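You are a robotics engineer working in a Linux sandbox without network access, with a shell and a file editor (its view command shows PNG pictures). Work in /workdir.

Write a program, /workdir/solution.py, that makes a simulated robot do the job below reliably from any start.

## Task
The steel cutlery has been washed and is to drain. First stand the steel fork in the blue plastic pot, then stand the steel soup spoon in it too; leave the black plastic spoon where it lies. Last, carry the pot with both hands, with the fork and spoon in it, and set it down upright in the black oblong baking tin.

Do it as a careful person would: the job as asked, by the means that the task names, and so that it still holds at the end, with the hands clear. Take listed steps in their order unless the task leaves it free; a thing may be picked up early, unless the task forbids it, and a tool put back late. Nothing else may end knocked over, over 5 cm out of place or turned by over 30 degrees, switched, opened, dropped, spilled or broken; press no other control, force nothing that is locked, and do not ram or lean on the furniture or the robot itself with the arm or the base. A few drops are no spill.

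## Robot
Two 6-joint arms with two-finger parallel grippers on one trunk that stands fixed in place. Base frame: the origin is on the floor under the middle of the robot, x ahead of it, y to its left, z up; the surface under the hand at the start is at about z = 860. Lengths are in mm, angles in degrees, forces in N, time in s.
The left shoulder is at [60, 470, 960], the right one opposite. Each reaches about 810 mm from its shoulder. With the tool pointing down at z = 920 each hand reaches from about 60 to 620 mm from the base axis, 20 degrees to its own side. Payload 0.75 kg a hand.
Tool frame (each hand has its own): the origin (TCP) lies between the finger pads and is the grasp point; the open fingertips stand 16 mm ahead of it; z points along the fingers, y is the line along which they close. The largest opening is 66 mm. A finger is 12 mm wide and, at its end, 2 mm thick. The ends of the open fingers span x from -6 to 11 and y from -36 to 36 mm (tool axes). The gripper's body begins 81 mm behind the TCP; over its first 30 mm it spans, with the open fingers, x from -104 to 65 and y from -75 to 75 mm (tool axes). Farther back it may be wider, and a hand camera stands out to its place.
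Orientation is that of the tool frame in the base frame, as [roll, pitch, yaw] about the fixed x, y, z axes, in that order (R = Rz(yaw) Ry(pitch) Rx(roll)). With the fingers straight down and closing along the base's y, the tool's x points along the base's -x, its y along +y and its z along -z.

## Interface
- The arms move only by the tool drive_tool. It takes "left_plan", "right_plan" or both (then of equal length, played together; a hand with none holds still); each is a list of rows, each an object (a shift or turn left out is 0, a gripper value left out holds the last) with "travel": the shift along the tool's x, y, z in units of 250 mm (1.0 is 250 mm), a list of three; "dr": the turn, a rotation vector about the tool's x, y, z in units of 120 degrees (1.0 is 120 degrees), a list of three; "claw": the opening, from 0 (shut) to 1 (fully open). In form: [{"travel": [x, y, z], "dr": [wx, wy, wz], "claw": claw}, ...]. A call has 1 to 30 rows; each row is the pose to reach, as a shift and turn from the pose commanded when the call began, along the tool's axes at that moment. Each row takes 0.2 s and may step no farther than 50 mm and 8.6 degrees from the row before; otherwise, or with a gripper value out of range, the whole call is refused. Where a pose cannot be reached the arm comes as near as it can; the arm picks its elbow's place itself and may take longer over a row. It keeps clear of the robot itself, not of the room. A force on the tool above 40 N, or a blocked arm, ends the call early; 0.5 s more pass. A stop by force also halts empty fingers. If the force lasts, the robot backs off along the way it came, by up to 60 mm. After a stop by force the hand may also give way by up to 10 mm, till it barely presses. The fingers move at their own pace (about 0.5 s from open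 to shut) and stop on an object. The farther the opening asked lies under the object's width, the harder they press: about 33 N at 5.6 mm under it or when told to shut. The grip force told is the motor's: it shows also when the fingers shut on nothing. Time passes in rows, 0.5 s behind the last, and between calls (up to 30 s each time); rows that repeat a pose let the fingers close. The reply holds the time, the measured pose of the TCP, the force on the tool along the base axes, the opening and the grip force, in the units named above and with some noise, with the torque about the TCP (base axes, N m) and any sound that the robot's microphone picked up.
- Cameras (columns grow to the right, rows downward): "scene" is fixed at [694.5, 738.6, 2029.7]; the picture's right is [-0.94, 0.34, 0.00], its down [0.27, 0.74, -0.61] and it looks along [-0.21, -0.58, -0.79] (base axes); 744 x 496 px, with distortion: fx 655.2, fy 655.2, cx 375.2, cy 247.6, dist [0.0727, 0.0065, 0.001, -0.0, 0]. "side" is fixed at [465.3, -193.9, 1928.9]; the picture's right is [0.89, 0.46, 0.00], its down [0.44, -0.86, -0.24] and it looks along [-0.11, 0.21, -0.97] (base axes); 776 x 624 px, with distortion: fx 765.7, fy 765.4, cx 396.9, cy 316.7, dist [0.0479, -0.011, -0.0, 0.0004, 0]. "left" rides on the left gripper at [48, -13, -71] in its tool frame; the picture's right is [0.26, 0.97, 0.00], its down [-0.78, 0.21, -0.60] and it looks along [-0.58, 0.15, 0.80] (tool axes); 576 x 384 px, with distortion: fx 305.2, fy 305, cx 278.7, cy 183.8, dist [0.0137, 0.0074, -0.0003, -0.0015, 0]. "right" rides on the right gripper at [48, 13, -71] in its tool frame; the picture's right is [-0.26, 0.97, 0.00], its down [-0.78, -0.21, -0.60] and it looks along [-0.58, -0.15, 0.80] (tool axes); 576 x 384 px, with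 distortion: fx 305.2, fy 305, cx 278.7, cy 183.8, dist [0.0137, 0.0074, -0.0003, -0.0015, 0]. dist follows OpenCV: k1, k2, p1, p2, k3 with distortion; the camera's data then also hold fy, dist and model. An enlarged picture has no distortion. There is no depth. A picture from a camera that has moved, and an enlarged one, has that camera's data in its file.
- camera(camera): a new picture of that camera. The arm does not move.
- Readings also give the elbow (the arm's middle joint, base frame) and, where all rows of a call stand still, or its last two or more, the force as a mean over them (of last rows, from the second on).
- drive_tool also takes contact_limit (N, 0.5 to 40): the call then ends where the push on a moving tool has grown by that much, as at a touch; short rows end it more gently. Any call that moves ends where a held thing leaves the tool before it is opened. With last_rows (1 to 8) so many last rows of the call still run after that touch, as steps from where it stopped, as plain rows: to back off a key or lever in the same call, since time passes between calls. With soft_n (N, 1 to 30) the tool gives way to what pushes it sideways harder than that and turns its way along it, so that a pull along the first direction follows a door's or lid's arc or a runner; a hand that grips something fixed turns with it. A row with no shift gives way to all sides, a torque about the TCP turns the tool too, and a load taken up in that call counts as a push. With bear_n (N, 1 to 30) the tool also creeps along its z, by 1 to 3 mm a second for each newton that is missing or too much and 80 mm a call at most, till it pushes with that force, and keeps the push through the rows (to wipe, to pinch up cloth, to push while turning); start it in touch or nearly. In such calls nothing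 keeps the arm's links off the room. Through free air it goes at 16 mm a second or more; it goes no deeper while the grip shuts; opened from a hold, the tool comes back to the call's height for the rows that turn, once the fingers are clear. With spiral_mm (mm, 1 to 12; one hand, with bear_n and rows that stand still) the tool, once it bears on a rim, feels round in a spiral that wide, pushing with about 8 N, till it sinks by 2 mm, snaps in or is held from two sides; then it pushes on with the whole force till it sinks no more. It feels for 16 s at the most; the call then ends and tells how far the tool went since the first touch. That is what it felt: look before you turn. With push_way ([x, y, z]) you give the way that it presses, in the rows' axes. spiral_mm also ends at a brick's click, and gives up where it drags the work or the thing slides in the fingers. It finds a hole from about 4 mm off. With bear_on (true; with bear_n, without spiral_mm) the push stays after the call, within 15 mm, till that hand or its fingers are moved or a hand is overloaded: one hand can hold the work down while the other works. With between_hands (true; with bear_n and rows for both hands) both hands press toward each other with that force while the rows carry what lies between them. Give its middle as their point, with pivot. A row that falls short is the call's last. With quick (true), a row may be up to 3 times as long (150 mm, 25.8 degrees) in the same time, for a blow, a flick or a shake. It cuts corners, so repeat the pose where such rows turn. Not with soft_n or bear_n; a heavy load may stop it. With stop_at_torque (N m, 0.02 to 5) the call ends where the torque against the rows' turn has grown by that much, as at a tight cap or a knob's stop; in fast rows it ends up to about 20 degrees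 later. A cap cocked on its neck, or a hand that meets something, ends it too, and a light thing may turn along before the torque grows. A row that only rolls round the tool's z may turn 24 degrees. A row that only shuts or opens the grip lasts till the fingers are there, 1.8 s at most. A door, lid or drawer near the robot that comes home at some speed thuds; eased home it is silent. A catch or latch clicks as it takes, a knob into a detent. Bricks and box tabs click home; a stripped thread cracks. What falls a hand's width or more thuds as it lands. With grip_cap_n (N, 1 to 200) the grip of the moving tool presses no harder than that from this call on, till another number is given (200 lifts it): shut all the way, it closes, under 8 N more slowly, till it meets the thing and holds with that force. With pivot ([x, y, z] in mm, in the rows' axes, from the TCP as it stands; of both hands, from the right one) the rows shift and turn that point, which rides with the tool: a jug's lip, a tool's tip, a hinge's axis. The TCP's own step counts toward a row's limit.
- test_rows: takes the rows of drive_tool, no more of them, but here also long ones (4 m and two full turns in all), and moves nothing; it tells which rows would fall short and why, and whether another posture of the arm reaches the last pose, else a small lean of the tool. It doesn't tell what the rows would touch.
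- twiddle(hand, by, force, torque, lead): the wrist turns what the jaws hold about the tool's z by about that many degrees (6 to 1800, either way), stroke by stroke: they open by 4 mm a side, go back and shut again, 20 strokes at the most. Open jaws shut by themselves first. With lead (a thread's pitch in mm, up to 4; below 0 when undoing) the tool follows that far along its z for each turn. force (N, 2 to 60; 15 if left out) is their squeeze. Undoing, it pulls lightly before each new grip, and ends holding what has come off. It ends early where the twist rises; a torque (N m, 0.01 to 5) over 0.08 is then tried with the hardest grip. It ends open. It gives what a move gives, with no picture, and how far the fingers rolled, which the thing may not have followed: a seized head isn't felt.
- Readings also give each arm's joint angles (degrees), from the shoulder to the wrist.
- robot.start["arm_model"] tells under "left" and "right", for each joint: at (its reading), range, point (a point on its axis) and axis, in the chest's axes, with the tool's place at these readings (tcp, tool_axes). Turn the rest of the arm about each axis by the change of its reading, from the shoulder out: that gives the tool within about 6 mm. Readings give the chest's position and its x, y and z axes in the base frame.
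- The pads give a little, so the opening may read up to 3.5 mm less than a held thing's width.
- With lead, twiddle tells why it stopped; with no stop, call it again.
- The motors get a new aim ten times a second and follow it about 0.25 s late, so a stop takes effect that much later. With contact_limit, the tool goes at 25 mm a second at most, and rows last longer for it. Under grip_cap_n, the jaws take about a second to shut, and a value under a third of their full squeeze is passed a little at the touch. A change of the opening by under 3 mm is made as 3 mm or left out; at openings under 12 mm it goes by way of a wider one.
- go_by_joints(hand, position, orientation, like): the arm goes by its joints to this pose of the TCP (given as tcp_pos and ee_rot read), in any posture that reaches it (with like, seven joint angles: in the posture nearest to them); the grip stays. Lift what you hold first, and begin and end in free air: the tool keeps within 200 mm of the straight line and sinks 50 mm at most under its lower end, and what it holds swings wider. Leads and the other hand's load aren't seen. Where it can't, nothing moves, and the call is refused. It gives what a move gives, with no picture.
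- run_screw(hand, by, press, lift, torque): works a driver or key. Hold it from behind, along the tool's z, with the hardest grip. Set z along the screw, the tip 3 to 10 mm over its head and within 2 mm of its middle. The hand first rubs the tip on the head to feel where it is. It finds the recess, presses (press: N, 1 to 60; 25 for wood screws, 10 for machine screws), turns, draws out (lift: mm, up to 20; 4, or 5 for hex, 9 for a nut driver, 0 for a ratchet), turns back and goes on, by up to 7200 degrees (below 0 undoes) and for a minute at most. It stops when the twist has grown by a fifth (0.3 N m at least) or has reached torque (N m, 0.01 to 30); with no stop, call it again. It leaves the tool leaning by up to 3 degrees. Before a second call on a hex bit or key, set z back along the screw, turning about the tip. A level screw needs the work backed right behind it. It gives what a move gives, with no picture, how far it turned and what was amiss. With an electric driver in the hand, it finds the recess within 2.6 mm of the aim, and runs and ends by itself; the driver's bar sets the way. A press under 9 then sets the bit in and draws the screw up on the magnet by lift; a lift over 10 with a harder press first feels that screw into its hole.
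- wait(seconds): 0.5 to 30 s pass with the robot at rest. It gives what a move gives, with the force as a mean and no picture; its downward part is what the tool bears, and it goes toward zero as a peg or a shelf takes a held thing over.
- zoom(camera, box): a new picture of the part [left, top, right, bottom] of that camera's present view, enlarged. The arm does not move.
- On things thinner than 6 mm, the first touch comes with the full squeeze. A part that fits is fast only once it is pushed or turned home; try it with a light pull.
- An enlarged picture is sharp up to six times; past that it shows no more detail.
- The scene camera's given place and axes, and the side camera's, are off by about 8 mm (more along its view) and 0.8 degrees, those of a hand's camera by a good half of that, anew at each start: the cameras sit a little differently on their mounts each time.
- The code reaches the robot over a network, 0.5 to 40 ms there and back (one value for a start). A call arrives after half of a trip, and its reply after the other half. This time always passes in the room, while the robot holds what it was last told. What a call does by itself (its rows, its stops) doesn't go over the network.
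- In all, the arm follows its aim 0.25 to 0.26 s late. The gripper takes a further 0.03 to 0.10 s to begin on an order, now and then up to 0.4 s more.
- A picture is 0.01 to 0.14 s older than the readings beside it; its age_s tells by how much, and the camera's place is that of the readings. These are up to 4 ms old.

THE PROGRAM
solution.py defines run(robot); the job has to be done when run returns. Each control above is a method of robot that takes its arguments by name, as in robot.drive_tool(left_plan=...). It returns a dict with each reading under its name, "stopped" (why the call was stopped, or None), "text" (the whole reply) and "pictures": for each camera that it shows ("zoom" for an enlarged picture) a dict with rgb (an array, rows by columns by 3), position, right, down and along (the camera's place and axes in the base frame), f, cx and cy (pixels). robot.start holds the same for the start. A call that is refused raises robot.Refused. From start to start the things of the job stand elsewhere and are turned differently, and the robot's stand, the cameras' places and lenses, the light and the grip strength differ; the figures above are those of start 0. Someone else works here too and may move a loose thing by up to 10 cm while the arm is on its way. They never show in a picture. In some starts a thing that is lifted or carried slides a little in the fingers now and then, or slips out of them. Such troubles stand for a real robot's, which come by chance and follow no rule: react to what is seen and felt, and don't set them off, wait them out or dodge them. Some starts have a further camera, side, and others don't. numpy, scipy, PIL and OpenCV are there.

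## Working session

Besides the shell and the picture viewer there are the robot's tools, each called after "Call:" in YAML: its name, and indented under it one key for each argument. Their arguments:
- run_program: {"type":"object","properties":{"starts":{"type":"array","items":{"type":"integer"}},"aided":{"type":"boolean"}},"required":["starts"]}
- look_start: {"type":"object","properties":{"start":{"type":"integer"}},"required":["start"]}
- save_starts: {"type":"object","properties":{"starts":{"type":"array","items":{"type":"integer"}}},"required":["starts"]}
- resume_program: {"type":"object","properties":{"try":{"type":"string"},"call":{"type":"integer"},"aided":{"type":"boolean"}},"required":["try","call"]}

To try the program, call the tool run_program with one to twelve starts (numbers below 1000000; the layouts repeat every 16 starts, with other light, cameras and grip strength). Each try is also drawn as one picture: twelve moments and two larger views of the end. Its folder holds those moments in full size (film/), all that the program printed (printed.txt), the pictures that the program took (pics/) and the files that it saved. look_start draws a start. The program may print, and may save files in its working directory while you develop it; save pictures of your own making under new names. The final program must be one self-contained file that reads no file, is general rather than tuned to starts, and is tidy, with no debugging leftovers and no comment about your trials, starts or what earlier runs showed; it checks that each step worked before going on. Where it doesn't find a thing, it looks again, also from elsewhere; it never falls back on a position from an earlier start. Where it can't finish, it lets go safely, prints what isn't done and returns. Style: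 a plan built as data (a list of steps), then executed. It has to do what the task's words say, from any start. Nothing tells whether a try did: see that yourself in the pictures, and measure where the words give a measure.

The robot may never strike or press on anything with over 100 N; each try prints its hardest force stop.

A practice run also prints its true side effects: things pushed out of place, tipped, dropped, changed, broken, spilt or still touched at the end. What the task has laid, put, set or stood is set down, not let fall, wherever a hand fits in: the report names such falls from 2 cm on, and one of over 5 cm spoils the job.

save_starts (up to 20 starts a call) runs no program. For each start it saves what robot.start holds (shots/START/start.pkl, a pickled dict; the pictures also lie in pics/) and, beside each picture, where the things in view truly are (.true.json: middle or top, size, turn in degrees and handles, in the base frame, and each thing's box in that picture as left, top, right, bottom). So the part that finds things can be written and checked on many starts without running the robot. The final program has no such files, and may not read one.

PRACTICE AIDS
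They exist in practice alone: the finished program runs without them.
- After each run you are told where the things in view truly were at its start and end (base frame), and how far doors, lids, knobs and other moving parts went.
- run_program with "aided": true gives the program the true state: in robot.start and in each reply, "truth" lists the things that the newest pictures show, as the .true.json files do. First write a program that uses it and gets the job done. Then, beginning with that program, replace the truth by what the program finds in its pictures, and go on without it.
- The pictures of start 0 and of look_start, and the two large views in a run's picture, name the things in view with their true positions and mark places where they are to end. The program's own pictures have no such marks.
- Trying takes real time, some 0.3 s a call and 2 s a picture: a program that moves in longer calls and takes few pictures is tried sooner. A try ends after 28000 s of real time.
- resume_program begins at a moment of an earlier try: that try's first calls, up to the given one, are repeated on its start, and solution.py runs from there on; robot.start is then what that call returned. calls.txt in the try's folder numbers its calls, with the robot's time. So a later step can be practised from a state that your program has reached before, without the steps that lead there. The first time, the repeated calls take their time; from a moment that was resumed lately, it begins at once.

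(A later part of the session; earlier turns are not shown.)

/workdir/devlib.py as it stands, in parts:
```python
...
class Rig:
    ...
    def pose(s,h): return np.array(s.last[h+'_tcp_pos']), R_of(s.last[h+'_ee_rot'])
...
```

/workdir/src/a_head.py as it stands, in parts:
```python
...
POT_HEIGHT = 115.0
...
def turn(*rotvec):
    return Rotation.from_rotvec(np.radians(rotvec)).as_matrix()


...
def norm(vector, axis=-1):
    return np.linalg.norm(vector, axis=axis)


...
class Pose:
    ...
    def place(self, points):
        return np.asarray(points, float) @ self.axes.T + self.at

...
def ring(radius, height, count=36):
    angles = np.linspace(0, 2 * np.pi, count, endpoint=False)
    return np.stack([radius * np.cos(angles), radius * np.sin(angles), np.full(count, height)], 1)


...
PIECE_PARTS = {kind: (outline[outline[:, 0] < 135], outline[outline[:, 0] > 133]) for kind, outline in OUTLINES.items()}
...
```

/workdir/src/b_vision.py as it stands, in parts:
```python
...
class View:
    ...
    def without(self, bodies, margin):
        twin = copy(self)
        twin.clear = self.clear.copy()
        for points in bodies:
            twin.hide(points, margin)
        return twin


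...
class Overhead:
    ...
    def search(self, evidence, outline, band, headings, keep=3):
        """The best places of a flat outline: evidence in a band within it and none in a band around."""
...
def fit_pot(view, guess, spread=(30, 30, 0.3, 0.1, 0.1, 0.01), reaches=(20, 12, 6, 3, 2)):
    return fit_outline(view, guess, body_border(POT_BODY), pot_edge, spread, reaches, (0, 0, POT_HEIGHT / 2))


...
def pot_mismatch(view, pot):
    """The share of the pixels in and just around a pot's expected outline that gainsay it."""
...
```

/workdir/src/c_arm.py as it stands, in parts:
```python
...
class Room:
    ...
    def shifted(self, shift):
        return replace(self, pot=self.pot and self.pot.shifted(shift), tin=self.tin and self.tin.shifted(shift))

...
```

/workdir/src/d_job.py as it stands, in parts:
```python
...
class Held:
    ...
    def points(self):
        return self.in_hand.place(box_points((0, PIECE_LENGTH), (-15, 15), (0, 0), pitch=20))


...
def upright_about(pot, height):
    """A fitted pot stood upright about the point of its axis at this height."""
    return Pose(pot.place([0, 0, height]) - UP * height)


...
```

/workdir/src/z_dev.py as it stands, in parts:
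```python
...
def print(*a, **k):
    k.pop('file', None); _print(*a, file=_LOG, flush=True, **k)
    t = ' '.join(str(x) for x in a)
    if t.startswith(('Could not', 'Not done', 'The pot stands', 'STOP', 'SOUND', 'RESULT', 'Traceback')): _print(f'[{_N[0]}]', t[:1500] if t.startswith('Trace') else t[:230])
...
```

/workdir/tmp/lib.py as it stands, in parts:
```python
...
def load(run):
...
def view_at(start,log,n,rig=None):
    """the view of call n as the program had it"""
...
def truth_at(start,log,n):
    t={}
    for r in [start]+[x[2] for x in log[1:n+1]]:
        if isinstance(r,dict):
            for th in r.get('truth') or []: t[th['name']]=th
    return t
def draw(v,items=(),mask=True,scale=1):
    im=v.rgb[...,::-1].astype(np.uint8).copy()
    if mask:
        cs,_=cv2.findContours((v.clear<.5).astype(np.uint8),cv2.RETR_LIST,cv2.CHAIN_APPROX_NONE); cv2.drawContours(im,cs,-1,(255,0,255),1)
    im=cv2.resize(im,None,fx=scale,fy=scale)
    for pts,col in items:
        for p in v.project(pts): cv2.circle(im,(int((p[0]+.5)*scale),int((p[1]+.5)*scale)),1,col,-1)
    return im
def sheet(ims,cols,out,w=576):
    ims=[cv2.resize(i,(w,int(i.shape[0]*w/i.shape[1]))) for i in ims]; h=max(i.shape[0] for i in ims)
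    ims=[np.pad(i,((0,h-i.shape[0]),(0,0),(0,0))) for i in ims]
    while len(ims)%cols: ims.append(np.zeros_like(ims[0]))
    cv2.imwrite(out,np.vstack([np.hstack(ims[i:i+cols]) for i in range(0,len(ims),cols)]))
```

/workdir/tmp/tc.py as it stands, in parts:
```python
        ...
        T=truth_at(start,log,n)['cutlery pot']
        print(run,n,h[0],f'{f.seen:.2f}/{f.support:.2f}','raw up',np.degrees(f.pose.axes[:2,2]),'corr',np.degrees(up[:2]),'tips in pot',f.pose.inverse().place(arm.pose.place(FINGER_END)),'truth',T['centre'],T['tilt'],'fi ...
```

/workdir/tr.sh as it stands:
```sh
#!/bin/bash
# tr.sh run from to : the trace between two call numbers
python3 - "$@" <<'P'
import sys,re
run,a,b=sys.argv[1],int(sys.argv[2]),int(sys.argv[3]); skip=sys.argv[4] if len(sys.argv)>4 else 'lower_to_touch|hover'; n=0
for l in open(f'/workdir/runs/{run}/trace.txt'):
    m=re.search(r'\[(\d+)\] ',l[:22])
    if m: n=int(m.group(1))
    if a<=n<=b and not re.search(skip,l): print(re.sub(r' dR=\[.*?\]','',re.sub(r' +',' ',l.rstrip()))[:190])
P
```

View /workdir/tmp/a.png

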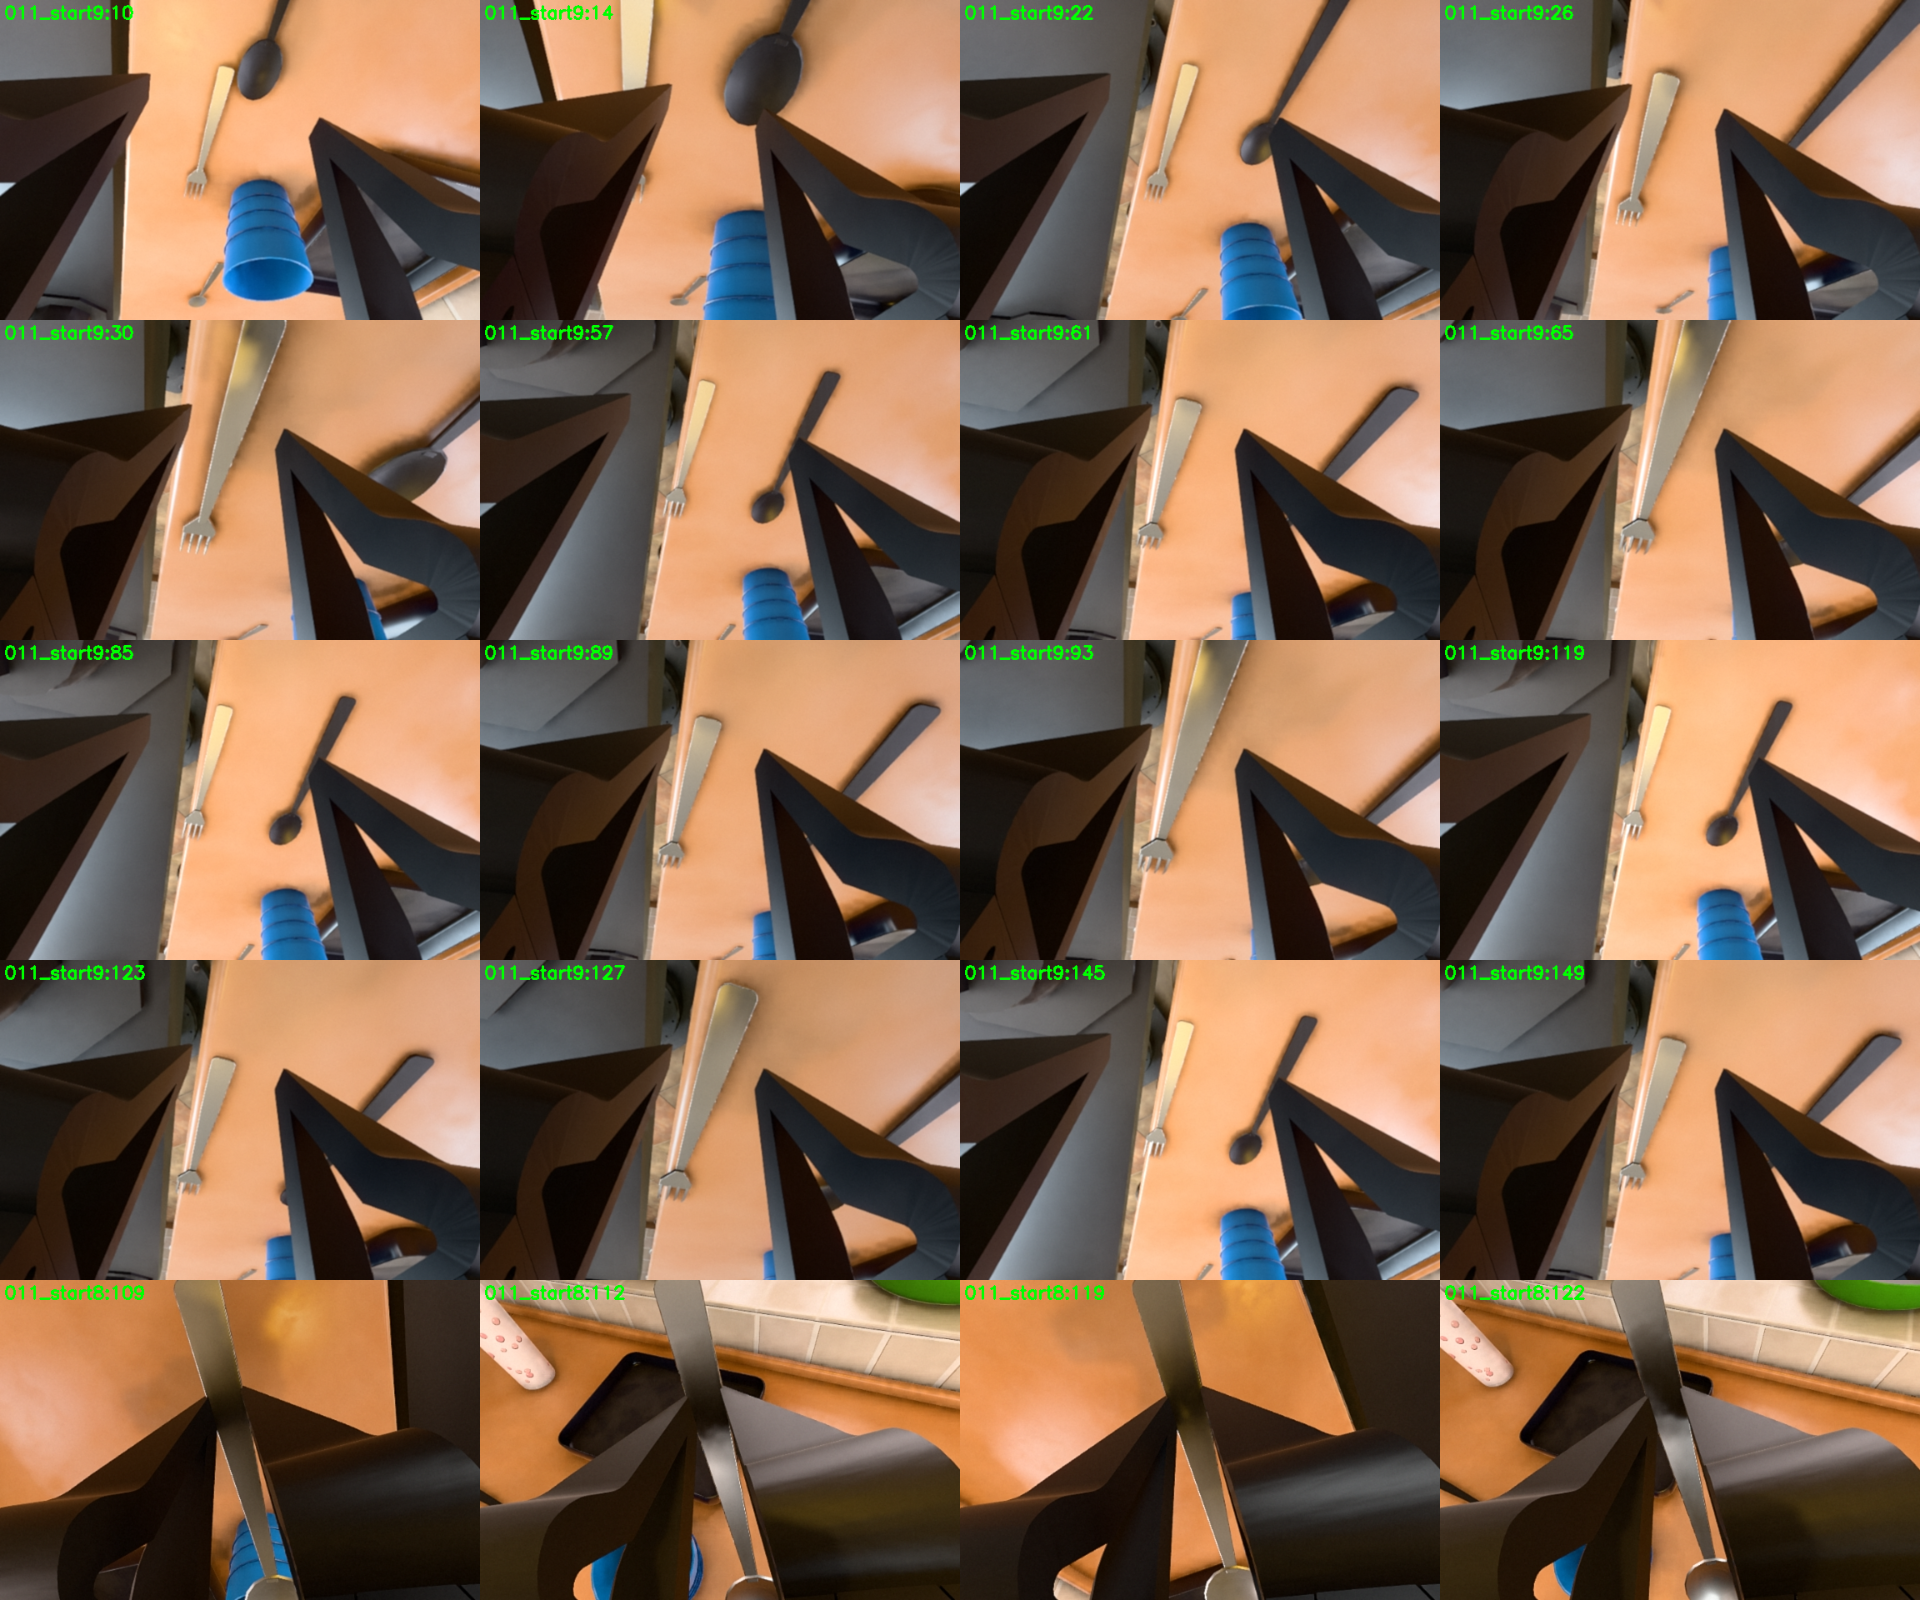

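```bash
cd /workdir && cat tmp/tp.py; ./tr.sh 011_start8 78 135 | grep -v "TRUTH" | cut -c1-170; ./tr.sh 011_start1 8 24 | cut -c1-170
```

```text
import sys,pickle,json,time; sys.path.insert(0,'.')
exec(''.join(open(f'src/{n}.py').read() for n in ('a_head','b_vision','c_arm','d_job')))
np.set_printoptions(precision=0,suppress=True,linewidth=170)
def truths(s):
    t={}
    for c in ['scene','side','left','right']:
        for th in json.load(open(f'shots/{s}/pics/000_{c}.true.json'))['things']: t[th['name']]=th
    return t
class R: pass
for s in range(16):
    r=R(); r.start=pickle.load(open(f'shots/{s}/start.pkl','rb')); t=truths(s); job=Job(r); rig=job.rig
    room=Room(on_counter(*t['cutlery pot']['centre'][:2]),on_counter(*t['pie tin']['centre'][:2],t['pie tin']['yaw']))
    o=f'{s} '
    for arm in rig.arms.values():
        P=arm.inverse(mirrored_pose(arm,*PARK,-67.)); c,path=rig.route(arm,arm.aim,P,Room()); arm.aim=P; o+=f'park {c:.0f} '
        if s==0: print([round(arm.leeway([mirrored_pose(arm,x,y,LOOKOUT_Z,h,10.)])) for x,y,h in LOOKOUTS],P)
    for k,n in (('fork','fork'),('spoon','soup spoon')):
        piece=on_counter(*t[n]['centre'][:2],t[n]['yaw'],5).then(Pose(np.array([-95.,0,0]))); t0=time.time()
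        g=choose_grasp(rig.arms.values(),piece,room); ih=g.tool(piece).inverse().then(piece); c,h=choose_heading(g.arm,ih,room); arm=g.arm
        cl=room.clearance(g.tool(piece).place(hand_points(36))).min()
        c1,_=rig.route(arm,arm.aim,arm.inverse(g.approach(piece)[0]),room)
        up=g.tool(piece); up=next(p for p in [up.shifted(UP*(z-up.at[2])) for z in range(1060,870,-15)] if arm.leeway([p])>3 and arm.stretch(p)<588); o+=f'z{up.at[2]:.0f} st{arm.stretch(g.tool(piece)):.0f} '; ins=insertion(arm,ih,room.pot,h,len(room.standing))
        c2,p=rig.route(arm,arm.inverse(up),arm.inverse(ins[0]),room,[Held(k,arm,piece,ih).points()])
        o+=f'| {k} {arm.hand[0]} s{g.along:.0f} a{g.pitch:.0f} k{g.skew:.0f} cl{cl:.0f} H{h} c{c:.1f} routes {c1:.0f} {c2:.0f} n{len(p)} {time.time()-t0:.1f}s '
        room.standing[k]=h
    t0=time.time(); H=choose_headings(rig,room); c,spot=choose_spot(H,room.pot,room.tin)
    o+=f"| {list(H.values())} tw{spot.heading:.0f} c{c:.1f} spot {room.tin.inverse().place(spot.at)[:2]} str {[round(a.stretch(cradle(spot,h).shifted(LIFT*UP))) for a,h in H.items()]} {time.time()-t0:.1f}s"
    print(o)
 [78] best_of sight 1.00/1.00 [] -> <[391.4 45.3 859.9] h0 t0.0>
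 [78] best_of find_tin 0.90/1.00 0.69/0.59 0.73/0.56 [] -> <[600.1 171.2 857.1] h92 t0.7>
 [79] recognise ['spoon'] -> <[ 349.7 -249.3 860.4] h89 t1.4>
 [79] survey [] -> {pot: <[391.4 45.3 859.9] h0 t0.0>, tin: <[600.1 171.2 857.1] h92 t0.7>, spoon: <[ 349.7 -249.3 860.4] h89 t1.4>}
 [79] choose_grasp [] -> Grasp(right s42 a0)
[80] t=98.5 travel<home_in<pick_up r n=17 p=[ 348.7 -279.3 1022.6] d=[-0.3 -0.1 0.2] F=[-10.8, -5.7, -2.3] gap=66.0 g=0.0
 [81] recognise ['spoon'] -> <[ 348.2 -232.1 873. ] h84 t3.6>
 [81] choose_grasp [] -> Grasp(right s42 a-10)
[84] t=101.9 move<settle<home_in r n=10 p=[ 349.8 -220.4 931.8] d=[ 0.3 -0.4 0.1] F=[-8.9, -9.5, 0.3] gap=35.9 g=0.2
 [85] best_of home_in 1.00/1.00 1.00/1.00 1.00/1.00 1.00/1.00 1.00/1.00 1.00/1.00 1.00/0.99 1.00/0.30 1.00/0.99 [] -> <[ 341.7 -236.5 868.2] h83 t3.5>
[88] t=104.1 move<settle<home_in r n=5 p=[ 347.9 -188.6 900.6] d=[0.5 0.4 0.8] F=[-9.4, -11.3, 1.3] gap=35.9 g=0.0
 [89] best_of home_in 0.96/1.00 1.00/0.30 0.96/1.00 0.96/1.00 1.00/0.30 0.96/1.00 0.96/0.99 0.96/1.00 0.96/1.00 [] -> <[ 338.4 -237.5 865.2] h83 t3.6>
[90] t=106.1 move<pick_up r n=5 p=[ 344.5 -190.1 887.8] d=[0.8 0.5 1.7] F=[1.2, 1.6, 5.9] gap=27.0 g=0.0
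[106] t=122.5 grip<pick_up r n=7 p=[ 344.2 -190.3 875.6] d=[0.5 0.3 0.1] F=[-6.6, -7.1, 3.2] gap=11.4 g=26.0
[107] t=124.7 move<pick_up r n=8 p=[ 343.5 -190.3 944.3] d=[-0.2 0.3 -1.2] F=[0.7, 1.0, -8.9] gap=11.4 g=26.2
== stand the spoon in the pot
[108] t=126.6 move<rise<stand_in_pot r n=7 p=[ 343.8 -190.2 1057.2] d=[ 0.1 0.4 -2.8] F=[-8.9, -8.9, -7.6] gap=11.4 g=26.2
 [109] best_of look_at_load 0.41/0.99 0.43/0.89 0.44/0.91 [] -> <[ 336.1 -239.1 1044.5] h82 t4.8>
 [109] pot_lookout [] -> <[ 432.9 -22. 1156.2] h33 t110.8>
[110] t=133.3 travel<stand_in_pot r n=30 p=[ 441.7 -43.3 1139.9] d=[ 8.8 -21.3 -16.3] F=[10.2, 16.3, 4.2] gap=11.4 g=25.7
[111] t=135.5 travel<stand_in_pot r n=8 p=[ 433. -21.2 1153.9] d=[ 0.1 0.8 -2.3] F=[8.4, 17.7, 2.8] gap=11.4 g=26.0
 [112] best_of look_at_load 0.41/0.97 0.41/0.96 0.41/0.86 [] -> <[ 465.1 -4.2 1190.3] h-151 t55.1>
 [112] best_of pot_near 0.11/1.00 0.11/1.00 0.10/1.00 [] -> None
[113] t=137.0 move<rise<check_pot_is_at r n=4 p=[ 432.6 -21.9 1166.1] d=[-0.3 0.1 -3.9] F=[1.6, 1.4, -8.4] gap=11.4 g=26.3
[114] t=143.7 travel<park<survey r n=30 p=[ 312.7 -375.5 1075.1] d=[12.7 4.5 0.1] F=[10.4, 4.7, 3.5] gap=11.4 g=26.1
[115] t=145.2 travel<park<survey r n=5 p=[ 301. -380.6 1074.8] d=[ 1. -0.6 -0.2] F=[11.6, 6.4, 3.7] gap=11.4 g=26.1
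 [118] best_of sight 1.00/1.00 [] -> <[391.4 45.4 859.9] h0 t0.0>
 [118] best_of find_tin 0.90/1.00 0.69/0.59 0.73/0.56 [] -> <[600. 171.2 857. ] h92 t0.7>
 [118] survey [] -> {pot: <[391.4 45.4 859.9] h0 t0.0>, tin: <[600. 171.2 857. ] h92 t0.7>}
Could not stand the spoon in the pot: the pot is not under the hand.
== stand the spoon in the pot
 [119] best_of look_at_load 0.43/1.00 0.41/1.00 0.46/0.91 [] -> <[ 281.3 -423.7 1055.9] h66 t11.3>
 [119] pot_lookout [] -> <[ 442.9 -39.6 1191.6] h32 t114.0>
[120] t=153.0 travel<stand_in_pot r n=30 p=[ 445.7 -50.5 1187.3] d=[ 2.8 -10.9 -4.3] F=[-9.5, -13.3, -7.0] gap=11.4 g=25.9
[121] t=154.3 travel<stand_in_pot r n=4 p=[ 442.4 -40.1 1190.2] d=[-0.5 -0.5 -1.4] F=[-7.5, -12.9, -5.8] gap=11.4 g=26.1
 [122] best_of look_at_load 0.45/0.96 0.45/0.96 0.45/0.84 [] -> <[ 472.3 -24.3 1226.4] h-150 t58.2>
 [122] best_of pot_near 0.00/0.00 0.00/0.00 0.00/0.00 [] -> None
[123] t=161.0 travel<park<survey r n=30 p=[ 307.5 -376.9 1076.1] d=[7.5 3.1 1.1] F=[10.8, 4.7, 3.4] gap=11.4 g=26.0
[124] t=162.3 travel<park<survey r n=4 p=[ 300.3 -379.3 1074.9] d=[ 0.3 0.7 -0.1] F=[11.5, 4.8, 3.9] gap=11.4 g=26.3
 [127] best_of sight 1.00/0.97 [] -> <[386.5 54.1 859.8] h0 t0.1>
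 [127] best_of find_tin 1.00/0.96 1.00/0.34 1.00/0.45 [] -> <[592. 180.3 855.5] h92 t1.9>
 [127] survey [] -> {pot: <[386.5 54.1 859.8] h0 t0.1>, tin: <[592. 180.3 855.5] h92 t1.9>}
Could not stand the spoon in the pot: the pot is not under the hand.
== stand the spoon in the pot
 [128] best_of look_at_load 0.48/1.00 0.48/1.00 0.52/0.90 [] -> <[ 280.4 -423.1 1060.1] h67 t5.6>
 [128] pot_lookout [] -> <[ 397.3 -30.9 1157.6] h33 t104.5>
[129] t=170.1 travel<stand_in_pot r n=30 p=[ 408.7 -51.3 1154.7] d=[ 11.4 -20.4 -2.9] F=[-6.2, -13.3, -4.5] gap=11.4 g=26.2
[130] t=171.6 travel<stand_in_pot r n=5 p=[ 397.3 -30.8 1156.7] d=[ 0. 0.1 -0.9] F=[-4.7, -13.2, -3.3] gap=11.4 g=26.2
 [131] best_of look_at_load 0.49/0.50 0.50/0.64 0.45/0.51 [] -> <[ 420. -17.8 1205.3] h-147 t73.6>
 [131] best_of pot_near 0.31/1.00 0.32/1.00 0.31/1.00 [] -> <[364.5 73.5 854.4] h0 t6.2>
 [131] pot_mismatch [] -> 0.00
[132] t=174.2 move<settle<stand_in_pot r n=9 p=[ 403.5 84.1 1121.1] d=[-0.4 -0.2 -1.4] F=[-6.4, -18.7, -4.3] gap=11.4 g=26.0
 [133] best_of look_at_load 0.47/0.91 0.47/0.92 0.52/0.93 [] -> <[ 427.1 96.3 1162.3] h-154 t70.7>
 [133] best_of stand_in_pot 0.14/1.00 [] -> <[374.9 62.1 853.4] h0 t0.0>
 [133] pot_mismatch [] -> 0.00
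[134] t=176.3 move<settle<stand_in_pot r n=7 p=[ 400.7 77.3 1078. ] d=[-0. 0.2 -3.1] F=[7.9, 21.5, 0.0] gap=11.4 g=26.0
 [135] best_of look_at_load 0.50/0.94 0.50/0.95 0.53/0.83 [] -> <[ 425.9 91.7 1124.5] h-149 t69.2>
 [135] best_of stand_in_pot 0.07/1.00 [] -> None
 [135] pot_mismatch [] -> 0.00
 [8] recognise ['fork'] -> <[307. 134.4 859.1] h102 t2.1>
 [8] survey [] -> {pot: <[387.1 101. 859.9] h-0 t0.0>, tin: <[629.9 81.8 857.5] h101 t1.5>, fork: <[307. 134.4 859.1] h102 t2.1>}
 [8] choose_grasp [] -> Grasp(left s42 a-10)
[9] t=23.1 travel<home_in<pick_up l n=30 p=[ 244.3 164.8 1069. ] d=[-68.6 59.8 47.4] F=[-7.3, 10.6, -5.8] gap=66.1 g=0.1
[10] t=26.5 travel<home_in<pick_up l n=14 p=[ 313.2 104.9 1021.8] d=[ 0.3 -0.1 0.2] F=[-9.4, 13.8, -4.8] gap=66.1 g=0.0
 [11] recognise ['fork'] -> <[292.7 121. 865.5] h106 t2.3>
 [11] choose_grasp [] -> Grasp(left s42 a-10)
STOP time: 29.4 | left_tcp_pos: [302.1, 119.6, 991.2] | left_ee_rot: [-177.7, -14.6, -73.0] | left_contact_force: [-7.3, 10.2, -3.2] | left_wrist_torque: [-0.09, -0.17, -
[14] t=29.4 move<settle<home_in l n=10 p=[302.1 119.6 991.2] d=[-0.1 -0.1 -0.4] F=[-7.3, 10.2, -3.2] gap=36.0 g=0.0
Could not pick up the fork: stopped in row 9 (left hand): the force on the tool passed its limit at 49 N (the readings are from after the stop); the commanded pose is now
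== pick up the fork
[15] t=30.9 move<rise<park l n=5 p=[ 303.2 117.8 1066.3] d=[ 1. -1.9 6.3] F=[-0.2, -1.0, -7.8] gap=36.0 g=0.2
[16] t=37.5 travel<park<survey l n=30 p=[ 142.9 286.9 1087.7] d=[ 22.9 -43.1 12.7] F=[3.8, -8.6, 5.0] gap=36.0 g=0.0
[17] t=40.0 travel<park<survey l n=10 p=[ 119.2 326.5 1079.5] d=[-0.8 -3.5 4.5] F=[2.4, -8.5, 6.0] gap=36.0 g=0.1
 TRUTH [19] cutlery pot ([374.0, 100.0, 918.0], -91.0, 0) [860.0, 975.0]
 [20] best_of sight 1.00/1.00 [] -> <[371.6 87.4 859.9] h0 t0.0>
 [20] best_of find_tin 1.00/0.95 1.00/0.44 0.92/0.46 [] -> <[615.6 69.2 856. ] h101 t2.2>
 [21] recognise ['fork'] -> <[292. 123.2 865.2] h102 t1.6>
 [21] survey [] -> {pot: <[371.6 87.4 859.9] h0 t0.0>, tin: <[615.6 69.2 856. ] h101 t2.2>, fork: <[292. 123.2 865.2] h102 t1.6>}
 [21] choose_grasp [] -> Grasp(left s35 a-20)
[22] t=48.3 travel<home_in<pick_up l n=30 p=[ 260. 127.2 1059.1] d=[-39.9 40. 33.8] F=[-8.1, 10.8, -5.8] gap=66.1 g=0.0
[23] t=50.8 travel<home_in<pick_up l n=10 p=[ 300.6 87. 1026. ] d=[ 0.7 -0.2 0.7] F=[-9.0, 13.6, -4.5] gap=66.1 g=0.1
 [24] recognise ['fork'] -> <[291.3 119.9 867.3] h106 t2.7>
 [24] choose_grasp [] -> Grasp(left s42 a-10)
```

```bash
cd /workdir && cat > tmp/ins.py <<'E'
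import re,sys,numpy as np,ast
np.set_printoptions(precision=0,suppress=True)
for run in sys.argv[1:]:
    T={}; on=False
    for l in open(f'/workdir/runs/{run}/trace.txt'):
        if l.startswith('=='): on='stand the' in l; kind='fork' if 'fork' in l else 'soup spoon'
        m=re.search(r'TRUTH \[(\d+)\] ([a-z ]+) (\(.*\)) ',l)
        if m: T[m.group(2)]=ast.literal_eval(m.group(3))
        m=re.search(r'\[(\d+)\] best_of (pot_near|stand_in_pot|refine\w*) ([\d./ ]+) \[\] -> (.*)',l)
        if on and m and kind in T and 'cutlery pot' in T:
            c,yaw,t=T[kind]; t=np.radians(t if t<90 else 180-t); y=np.radians(yaw)
            tip=np.array(c)+95*np.array([np.cos(y)*np.cos(t),np.sin(y)*np.cos(t),-np.sin(t)])-[*T['cutlery pot'][0][:2],860]
            print(run[4:],m.group(1),kind[:4],m.group(2)[:5],m.group(3)[:9],m.group(4),'| true tip',tip,'yaw',yaw,'pot',T['cutlery pot'][0][:2])
E
python3 tmp/ins.py 011_start{1,3,4,6,7,8,9} 010_start{0,2} | cut -c1-150
```

```text
start1 54 fork pot_n 0.34/1.00 <[370.9  71.6 855.7] h-0 t4.4> | true tip [-61.  81. 167.] yaw 172.0 pot [380.0, 100.0]
start1 56 fork stand 0.17/1.00 <[371.4  84.7 854.9] h-0 t0.0> | true tip [ -2.  -6. 130.] yaw 169.0 pot [380.0, 100.0]
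start1 58 fork stand 0.07/1.00 None | true tip [-4. -2. 86.] yaw 168.0 pot [380.0, 100.0]
start1 159 soup pot_n 0.38/1.00 <[392.4  98.3 848.5] h0 t3.4> | true tip [  12. -116.  170.] yaw -142.0 pot [380.0, 100.0]
start1 161 soup stand 0.11/0.00 None | true tip [ 11.  -3. 121.] yaw -149.0 pot [380.0, 100.0]
start1 163 soup stand 0.07/0.00 None | true tip [11. -8. 79.] yaw -149.0 pot [380.0, 100.0]
start3 51 fork pot_n 0.40/1.00 <[416.5 -19.4 852.4] h-0 t5.8> | true tip [-42. 120. 182.] yaw -176.0 pot [399.0, -31.0]
start3 53 fork stand 0.24/1.00 <[404.6 -32.9 854.1] h-0 t0.1> | true tip [  4.   5. 118.] yaw -177.0 pot [399.0, -31.0]
start3 55 fork stand 0.07/0.00 None | true tip [ 2.  0. 74.] yaw -177.0 pot [399.0, -31.0]
start3 111 soup pot_n 0.39/1.00 <[402.1 -24.4 856.6] h0 t1.6> | true tip [-68. -97. 189.] yaw 174.0 pot [402.0, -31.0]
start3 113 soup stand 0.16/1.00 <[400.7 -23.5 857. ] h-0 t0.0> | true tip [  2.   3. 126.] yaw 173.0 pot [402.0, -31.0]
start3 121 soup pot_n 0.18/1.00 <[400.9 -25.7 865.2] h0 t0.9> | true tip [-23. -27. 156.] yaw -172.0 pot [402.0, -31.0]
start3 123 soup stand 0.21/1.00 <[399.9 -26.  865.1] h-0 t0.0> | true tip [  1.  -1. 135.] yaw -172.0 pot [402.0, -31.0]
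start3 125 soup stand 0.11/1.00 <[398.  -25.5 864.8] h0 t0.0> | true tip [-3. -1. 93.] yaw -174.0 pot [402.0, -31.0]
start3 133 soup pot_n 0.26/1.00 <[401.8 -27.5 866.5] h0 t1.7> | true tip [-26. -19. 154.] yaw -172.0 pot [402.0, -31.0]
start3 141 soup pot_n 0.35/1.00 <[403.2 -25.7 867. ] h0 t2.0> | true tip [-23. -25. 157.] yaw -172.0 pot [402.0, -31.0]
start3 149 soup pot_n 0.42/1.00 <[403.7 -27.7 867.5] h0 t2.2> | true tip [-18. -17. 158.] yaw -173.0 pot [402.0, -31.0]
start3 157 soup pot_n 0.29/1.00 <[402.6 -24.3 867.4] h-0 t1.1> | true tip [-10. -21. 155.] yaw -174.0 pot [402.0, -31.0]
start3 159 soup stand 0.22/1.00 <[400.4 -25.8 867.4] h0 t0.0> | true tip [ 22.   8. 126.] yaw 179.0 pot [402.0, -31.0]
start3 161 soup stand 0.21/1.00 <[399.7 -24.7 867.3] h-0 t0.0> | true tip [-4. -0. 86.] yaw -173.0 pot [402.0, -31.0]
start4 37 fork pot_n 0.36/1.00 <[342.1   2.7 861. ] h0 t0.8> | true tip [ 30.  57. 196.] yaw 167.0 pot [356.0, 0.0]
start4 39 fork stand 0.42/1.00 <[343.9   2.  862.5] h-0 t0.0> | true tip [  1.  -1. 125.] yaw 172.0 pot [356.0, 0.0]
start4 41 fork stand 0.20/1.00 <[344.4   2.3 863. ] h0 t0.0> | true tip [ 0. -1. 88.] yaw 169.0 pot [356.0, 0.0]
start6 45 fork pot_n 0.81/1.00 <[391.   51.4 862.4] h-0 t0.4> | true tip [-157.  121.  208.] yaw 178.0 pot [387.0, 50.0]
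start6 47 fork stand 0.27/1.00 <[386.7  46.9 862.8] h-0 t0.1> | true tip [  5.   5. 133.] yaw 177.0 pot [387.0, 50.0]
start6 49 fork stand 0.21/1.00 <[386.1  47.4 863.7] h0 t0.0> | true tip [-1.  1. 95.] yaw 177.0 pot [387.0, 50.0]
start7 37 fork pot_n 0.44/1.00 <[365.2  56.  853.9] h-0 t0.7> | true tip [-77. 172. 196.] yaw 145.0 pot [353.0, 50.0]
start7 39 fork stand 0.23/0.00 None | true tip [  0.  16. 126.] yaw 140.0 pot [353.0, 50.0]
start7 41 fork stand 0.15/0.00 None | true tip [ 3. 21. 89.] yaw 136.0 pot [353.0, 50.0]
start7 107 soup pot_n 0.35/0.89 <[343.9  44.8 839.9] h0 t3.1> | true tip [ -24. -113.  158.] yaw -173.0 pot [354.0, 51.0]
start7 109 soup stand 0.15/0.00 None | true tip [ -5.  -5. 115.] yaw -172.0 pot [354.0, 51.0]
start7 111 soup stand 0.08/0.00 None | true tip [-3. -5. 69.] yaw -174.0 pot [354.0, 51.0]
start8 37 fork pot_n 0.72/1.00 <[397.4  29.6 868.1] h0 t4.1> | true tip [-158.  125.  222.] yaw 179.0 pot [388.0, 50.0]
start8 39 fork stand 0.16/1.00 <[380.1  39.1 866.9] h0 t0.1> | true tip [ 16.  -6. 138.] yaw 180.0 pot [388.0, 50.0]
start8 41 fork stand 0.07/0.00 None | true tip [ 1. -0. 95.] yaw -180.0 pot [388.0, 50.0]
start8 112 soup pot_n 0.11/1.00 None | true tip [  -3. -114.  170.] yaw -141.0 pot [388.0, 50.0]
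start8 122 soup pot_n 0.00/0.00 None | true tip [  10. -131.  201.] yaw -140.0 pot [388.0, 50.0]
start8 131 soup pot_n 0.31/1.00 <[364.5  73.5 854.4] h0 t6.2> | true tip [   5. -100.  159.] yaw -125.0 pot [388.0, 50.0]
start8 133 soup stand 0.14/1.00 <[374.9  62.1 853.4] h0 t0.0> | true tip [ -0.  12. 124.] yaw -134.0 pot [388.0, 50.0]
start8 135 soup stand 0.07/1.00 None | true tip [-3.  3. 81.] yaw -131.0 pot [388.0, 50.0]
start9 171 fork pot_n 0.83/1.00 <[391.7 106.7 857.9] h-0 t0.5> | true tip [-173.  114.  226.] yaw -178.0 pot [387.0, 103.0]
start9 173 fork stand 0.41/1.00 <[390.4 104.9 858.2] h-0 t0.0> | true tip [ -1.   0. 132.] yaw -174.0 pot [387.0, 103.0]
start9 175 fork stand 0.16/1.00 <[390.  103.7 858.9] h-0 t0.0> | true tip [-0. -3. 87.] yaw -174.0 pot [387.0, 103.0]
start9 241 soup pot_n 0.29/0.65 <[387.3  87.9 857.5] h0 t4.1> | true tip [ 25. -97. 196.] yaw -142.0 pot [387.0, 103.0]
start9 244 soup stand 0.11/1.00 <[395.8  86.9 857.4] h-0 t0.0> | true tip [ 16.   6. 138.] yaw -143.0 pot [387.0, 103.0]
start9 246 soup stand 0.09/1.00 <[396.   89.  858.1] h-0 t0.0> | true tip [-3. -3. 90.] yaw -144.0 pot [387.0, 103.0]
start0 41 fork pot_n 0.94/1.00 <[376.2  57.2 861.7] h0 t0.2> | true tip [-179.  111.  233.] yaw -180.0 pot [372.0, 57.0]
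start0 43 fork stand 0.41/1.00 <[372.8  57.7 863.2] h-0 t0.0> | true tip [-11.   4. 137.] yaw 175.0 pot [372.0, 57.0]
start0 45 fork stand 0.26/1.00 <[372.4  58.4 864.4] h0 t0.0> | true tip [-16.   1.  92.] yaw 176.0 pot [372.0, 57.0]
start0 148 soup pot_n 0.31/1.00 <[378.5  43.  857. ] h-0 t0.5> | true tip [ -9. -17. 159.] yaw -136.0 pot [372.0, 57.0]
start0 150 soup stand 0.21/1.00 <[378.8  43.6 857.4] h0 t0.0> | true tip [ -1.   4. 126.] yaw -138.0 pot [372.0, 57.0]
start0 152 soup stand 0.09/0.93 <[380.5  44.9 858. ] h0 t0.0> | true tip [-3. -2. 87.] yaw -136.0 pot [372.0, 57.0]
start2 38 fork pot_n 0.44/0.94 <[388.5  53.9 857.9] h-0 t2.5> | true tip [-10.  96. 188.] yaw -175.0 pot [376.0, 50.0]
start2 45 fork pot_n 0.54/1.00 <[388.2  55.9 857.3] h-0 t1.7> | true tip [-112.  143.  190.] yaw 168.0 pot [376.0, 50.0]
start2 47 fork stand 0.31/1.00 <[381.4  50.6 859.5] h-0 t0.0> | true tip [ -0.   3. 127.] yaw 175.0 pot [376.0, 50.0]
start2 49 fork stand 0.16/0.92 <[379.1  49.8 863.8] h-0 t0.0> | true tip [-2.  2. 85.] yaw 174.0 pot [376.0, 50.0]
start2 104 soup pot_n 0.15/1.00 <[374.6  56.  856.7] h0 t3.4> | true tip [-46. -36. 164.] yaw -154.0 pot [376.0, 50.0]
start2 106 soup stand 0.15/1.00 <[378.9  52.1 856.6] h-0 t0.0> | true tip [  3.  -0. 132.] yaw -154.0 pot [376.0, 50.0]
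start2 108 soup stand 0.06/0.00 None | true tip [-3. -1. 89.] yaw -155.0 pot [376.0, 50.0]
```

```bash
cd /workdir && cat > tmp/tk.py <<'E'
import sys; sys.path.insert(0,'/workdir/tmp')
from lib import *
import re
def P(s):
    m=re.search(r'<\[(.*?)\] h(\S+) t(\S+)>',s); return m and Pose(np.array(m.group(1).split(),float),turn(0,0,float(m.group(2)))@turn(0,float(m.group(3)),0))
cases=[]
for run in ['011_start%d'%i for i in (1,3,7,8,9)]:
    start,log=load(run); pot=None
    for l in open(f'runs/{run}/trace.txt'):
        if l.startswith('=='): kind='fork' if 'fork' in l else 'spoon'
        m=re.search(r'\[(\d+)\] best_of (\w+)',l)
        if not m: continue
        n=int(m.group(1))
        if m.group(2)=='look_at_load' and P(l): piece=P(l)
        if m.group(2)=='pot_near' and P(l): pot=upright_about(P(l),POT_HEIGHT) if False else Pose(P(l).at)
        if m.group(2)=='stand_in_pot':
            v,rig=view_at(start,log,n); v=v.without([piece.place(p) for p in PIECE_PARTS[kind]],4)
            cases.append((run,n,v,pot,truth_at(start,log,n)))
            if P(l): pot=Pose(P(l).at)
ims=[]
for run,n,v,pot,T in cases:
    fits=[fit_pot(v,pot.shifted([x,y,0]),(10,10,4,1,1,.01),(14,8,4,2)) for x,y in ((0,0),*product((-12,12),repeat=2))]
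    f=max(fits,key=lambda f:f.seen*f.support-0.002*norm(f.pose.at-pot.at))
    print(run,n,' '.join(f'{f.seen:.2f}/{f.support:.2f}' for f in fits),'shift',upright_about(f.pose,115).at-pot.at,f'{pot_mismatch(v,f.pose):.2f}')
    im=draw(v,[(pot.place(ring(47.5,115,60)),(0,255,255)),(f.pose.place(f.points[f.met&f.clear]),(0,255,0))]); cv2.putText(im,f'{run[4:]}:{n}',(5,22),0,.7,(0,255,0),2); ims.append(im)
sheet(ims,5,'tmp/a.png',400)
E
python3 tmp/tk.py
```

```text
011_start1 56 0.17/1.00 0.17/1.00 0.17/1.00 0.08/0.00 0.17/1.00 shift [ 0.2 13.2 -0.6] 0.00
011_start1 58 0.07/1.00 0.06/0.00 0.14/0.00 0.04/0.00 0.07/1.00 shift [-0.2  3.4 -0.2] 0.00
011_start1 161 0.11/1.00 0.05/0.00 0.11/1.00 0.02/0.00 0.11/1.00 shift [-13.4  11.3   0.6] 0.00
011_start1 163 0.09/0.00 0.10/0.00 0.06/0.00 0.09/0.00 0.11/0.00 shift [0. 0. 0.] 0.00
011_start3 53 0.24/1.00 0.24/1.00 0.09/0.00 0.24/1.00 0.06/0.00 shift [-12.  -13.5   2. ] 0.02
011_start3 55 0.07/0.00 0.07/0.00 0.17/0.00 0.07/0.00 0.21/0.00 shift [0. 0. 0.] 0.04
011_start3 113 0.17/1.00 0.03/0.00 0.17/1.00 0.17/1.00 0.17/1.00 shift [-1.4  0.8  0.6] 0.41
011_start3 123 0.21/1.00 0.21/1.00 0.21/1.00 0.21/1.00 0.21/1.00 shift [-0.9 -0.2 -0.5] 0.15
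011_start3 125 0.11/1.00 0.16/0.00 0.10/1.00 0.20/0.00 0.06/0.00 shift [-2.1  0.7 -0.5] 0.38
011_start3 159 0.22/1.00 0.22/1.00 0.21/1.00 0.22/1.00 0.22/1.00 shift [-2.2 -1.4 -0.2] 0.00
011_start3 161 0.21/1.00 0.21/1.00 0.04/0.00 0.32/0.00 0.15/0.00 shift [-0.7  1.1 -0. ] 0.32
011_start7 39 0.19/1.00 0.19/1.00 0.19/1.00 0.16/0.00 0.16/0.00 shift [-10.9  -6.1   1.8] 0.04
011_start7 41 0.15/1.00 0.16/1.00 0.16/0.96 0.13/0.00 0.27/0.00 shift [-12.1  -4.8  -0.1] 0.17
011_start7 109 0.20/1.00 0.01/0.00 0.20/1.00 0.00/0.00 0.20/1.00 shift [ 2.4 13.7  2.6] 0.00
011_start7 111 0.11/0.00 0.11/0.00 0.06/0.00 0.12/0.00 0.06/0.00 shift [0. 0. 0.] 0.10
011_start8 39 0.16/1.00 0.10/0.00 0.16/1.00 0.09/0.00 0.16/1.00 shift [-17.6   9.9  -0.4] 0.00
011_start8 41 0.07/0.00 0.06/0.00 0.19/0.00 0.04/0.00 0.26/0.00 shift [0. 0. 0.] 0.00
011_start8 133 0.13/1.00 0.12/1.00 0.09/0.00 0.13/1.00 0.09/0.00 shift [ 10.3 -11.8  -0.4] 0.00
011_start8 135 0.07/1.00 0.10/0.00 0.07/1.00 0.19/0.00 0.04/0.00 shift [ 1.6 -3.8 -0.6] 0.00
011_start9 173 0.41/1.00 0.41/1.00 0.41/1.00 0.41/1.00 0.41/1.00 shift [-1.3 -1.7  0.7] 0.00
011_start9 175 0.16/1.00 0.07/0.00 0.16/1.00 0.16/1.00 0.34/0.00 shift [-0.4 -1.2  0.8] 0.00
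011_start9 244 0.12/1.00 0.07/0.00 0.12/1.00 0.11/1.00 0.12/1.00 shift [ 8.6 -0.9 -0.6] 0.00
011_start9 246 0.10/1.00 0.13/0.00 0.10/1.00 0.17/0.00 0.10/1.00 shift [0.2 2.1 0.6] 0.00
```

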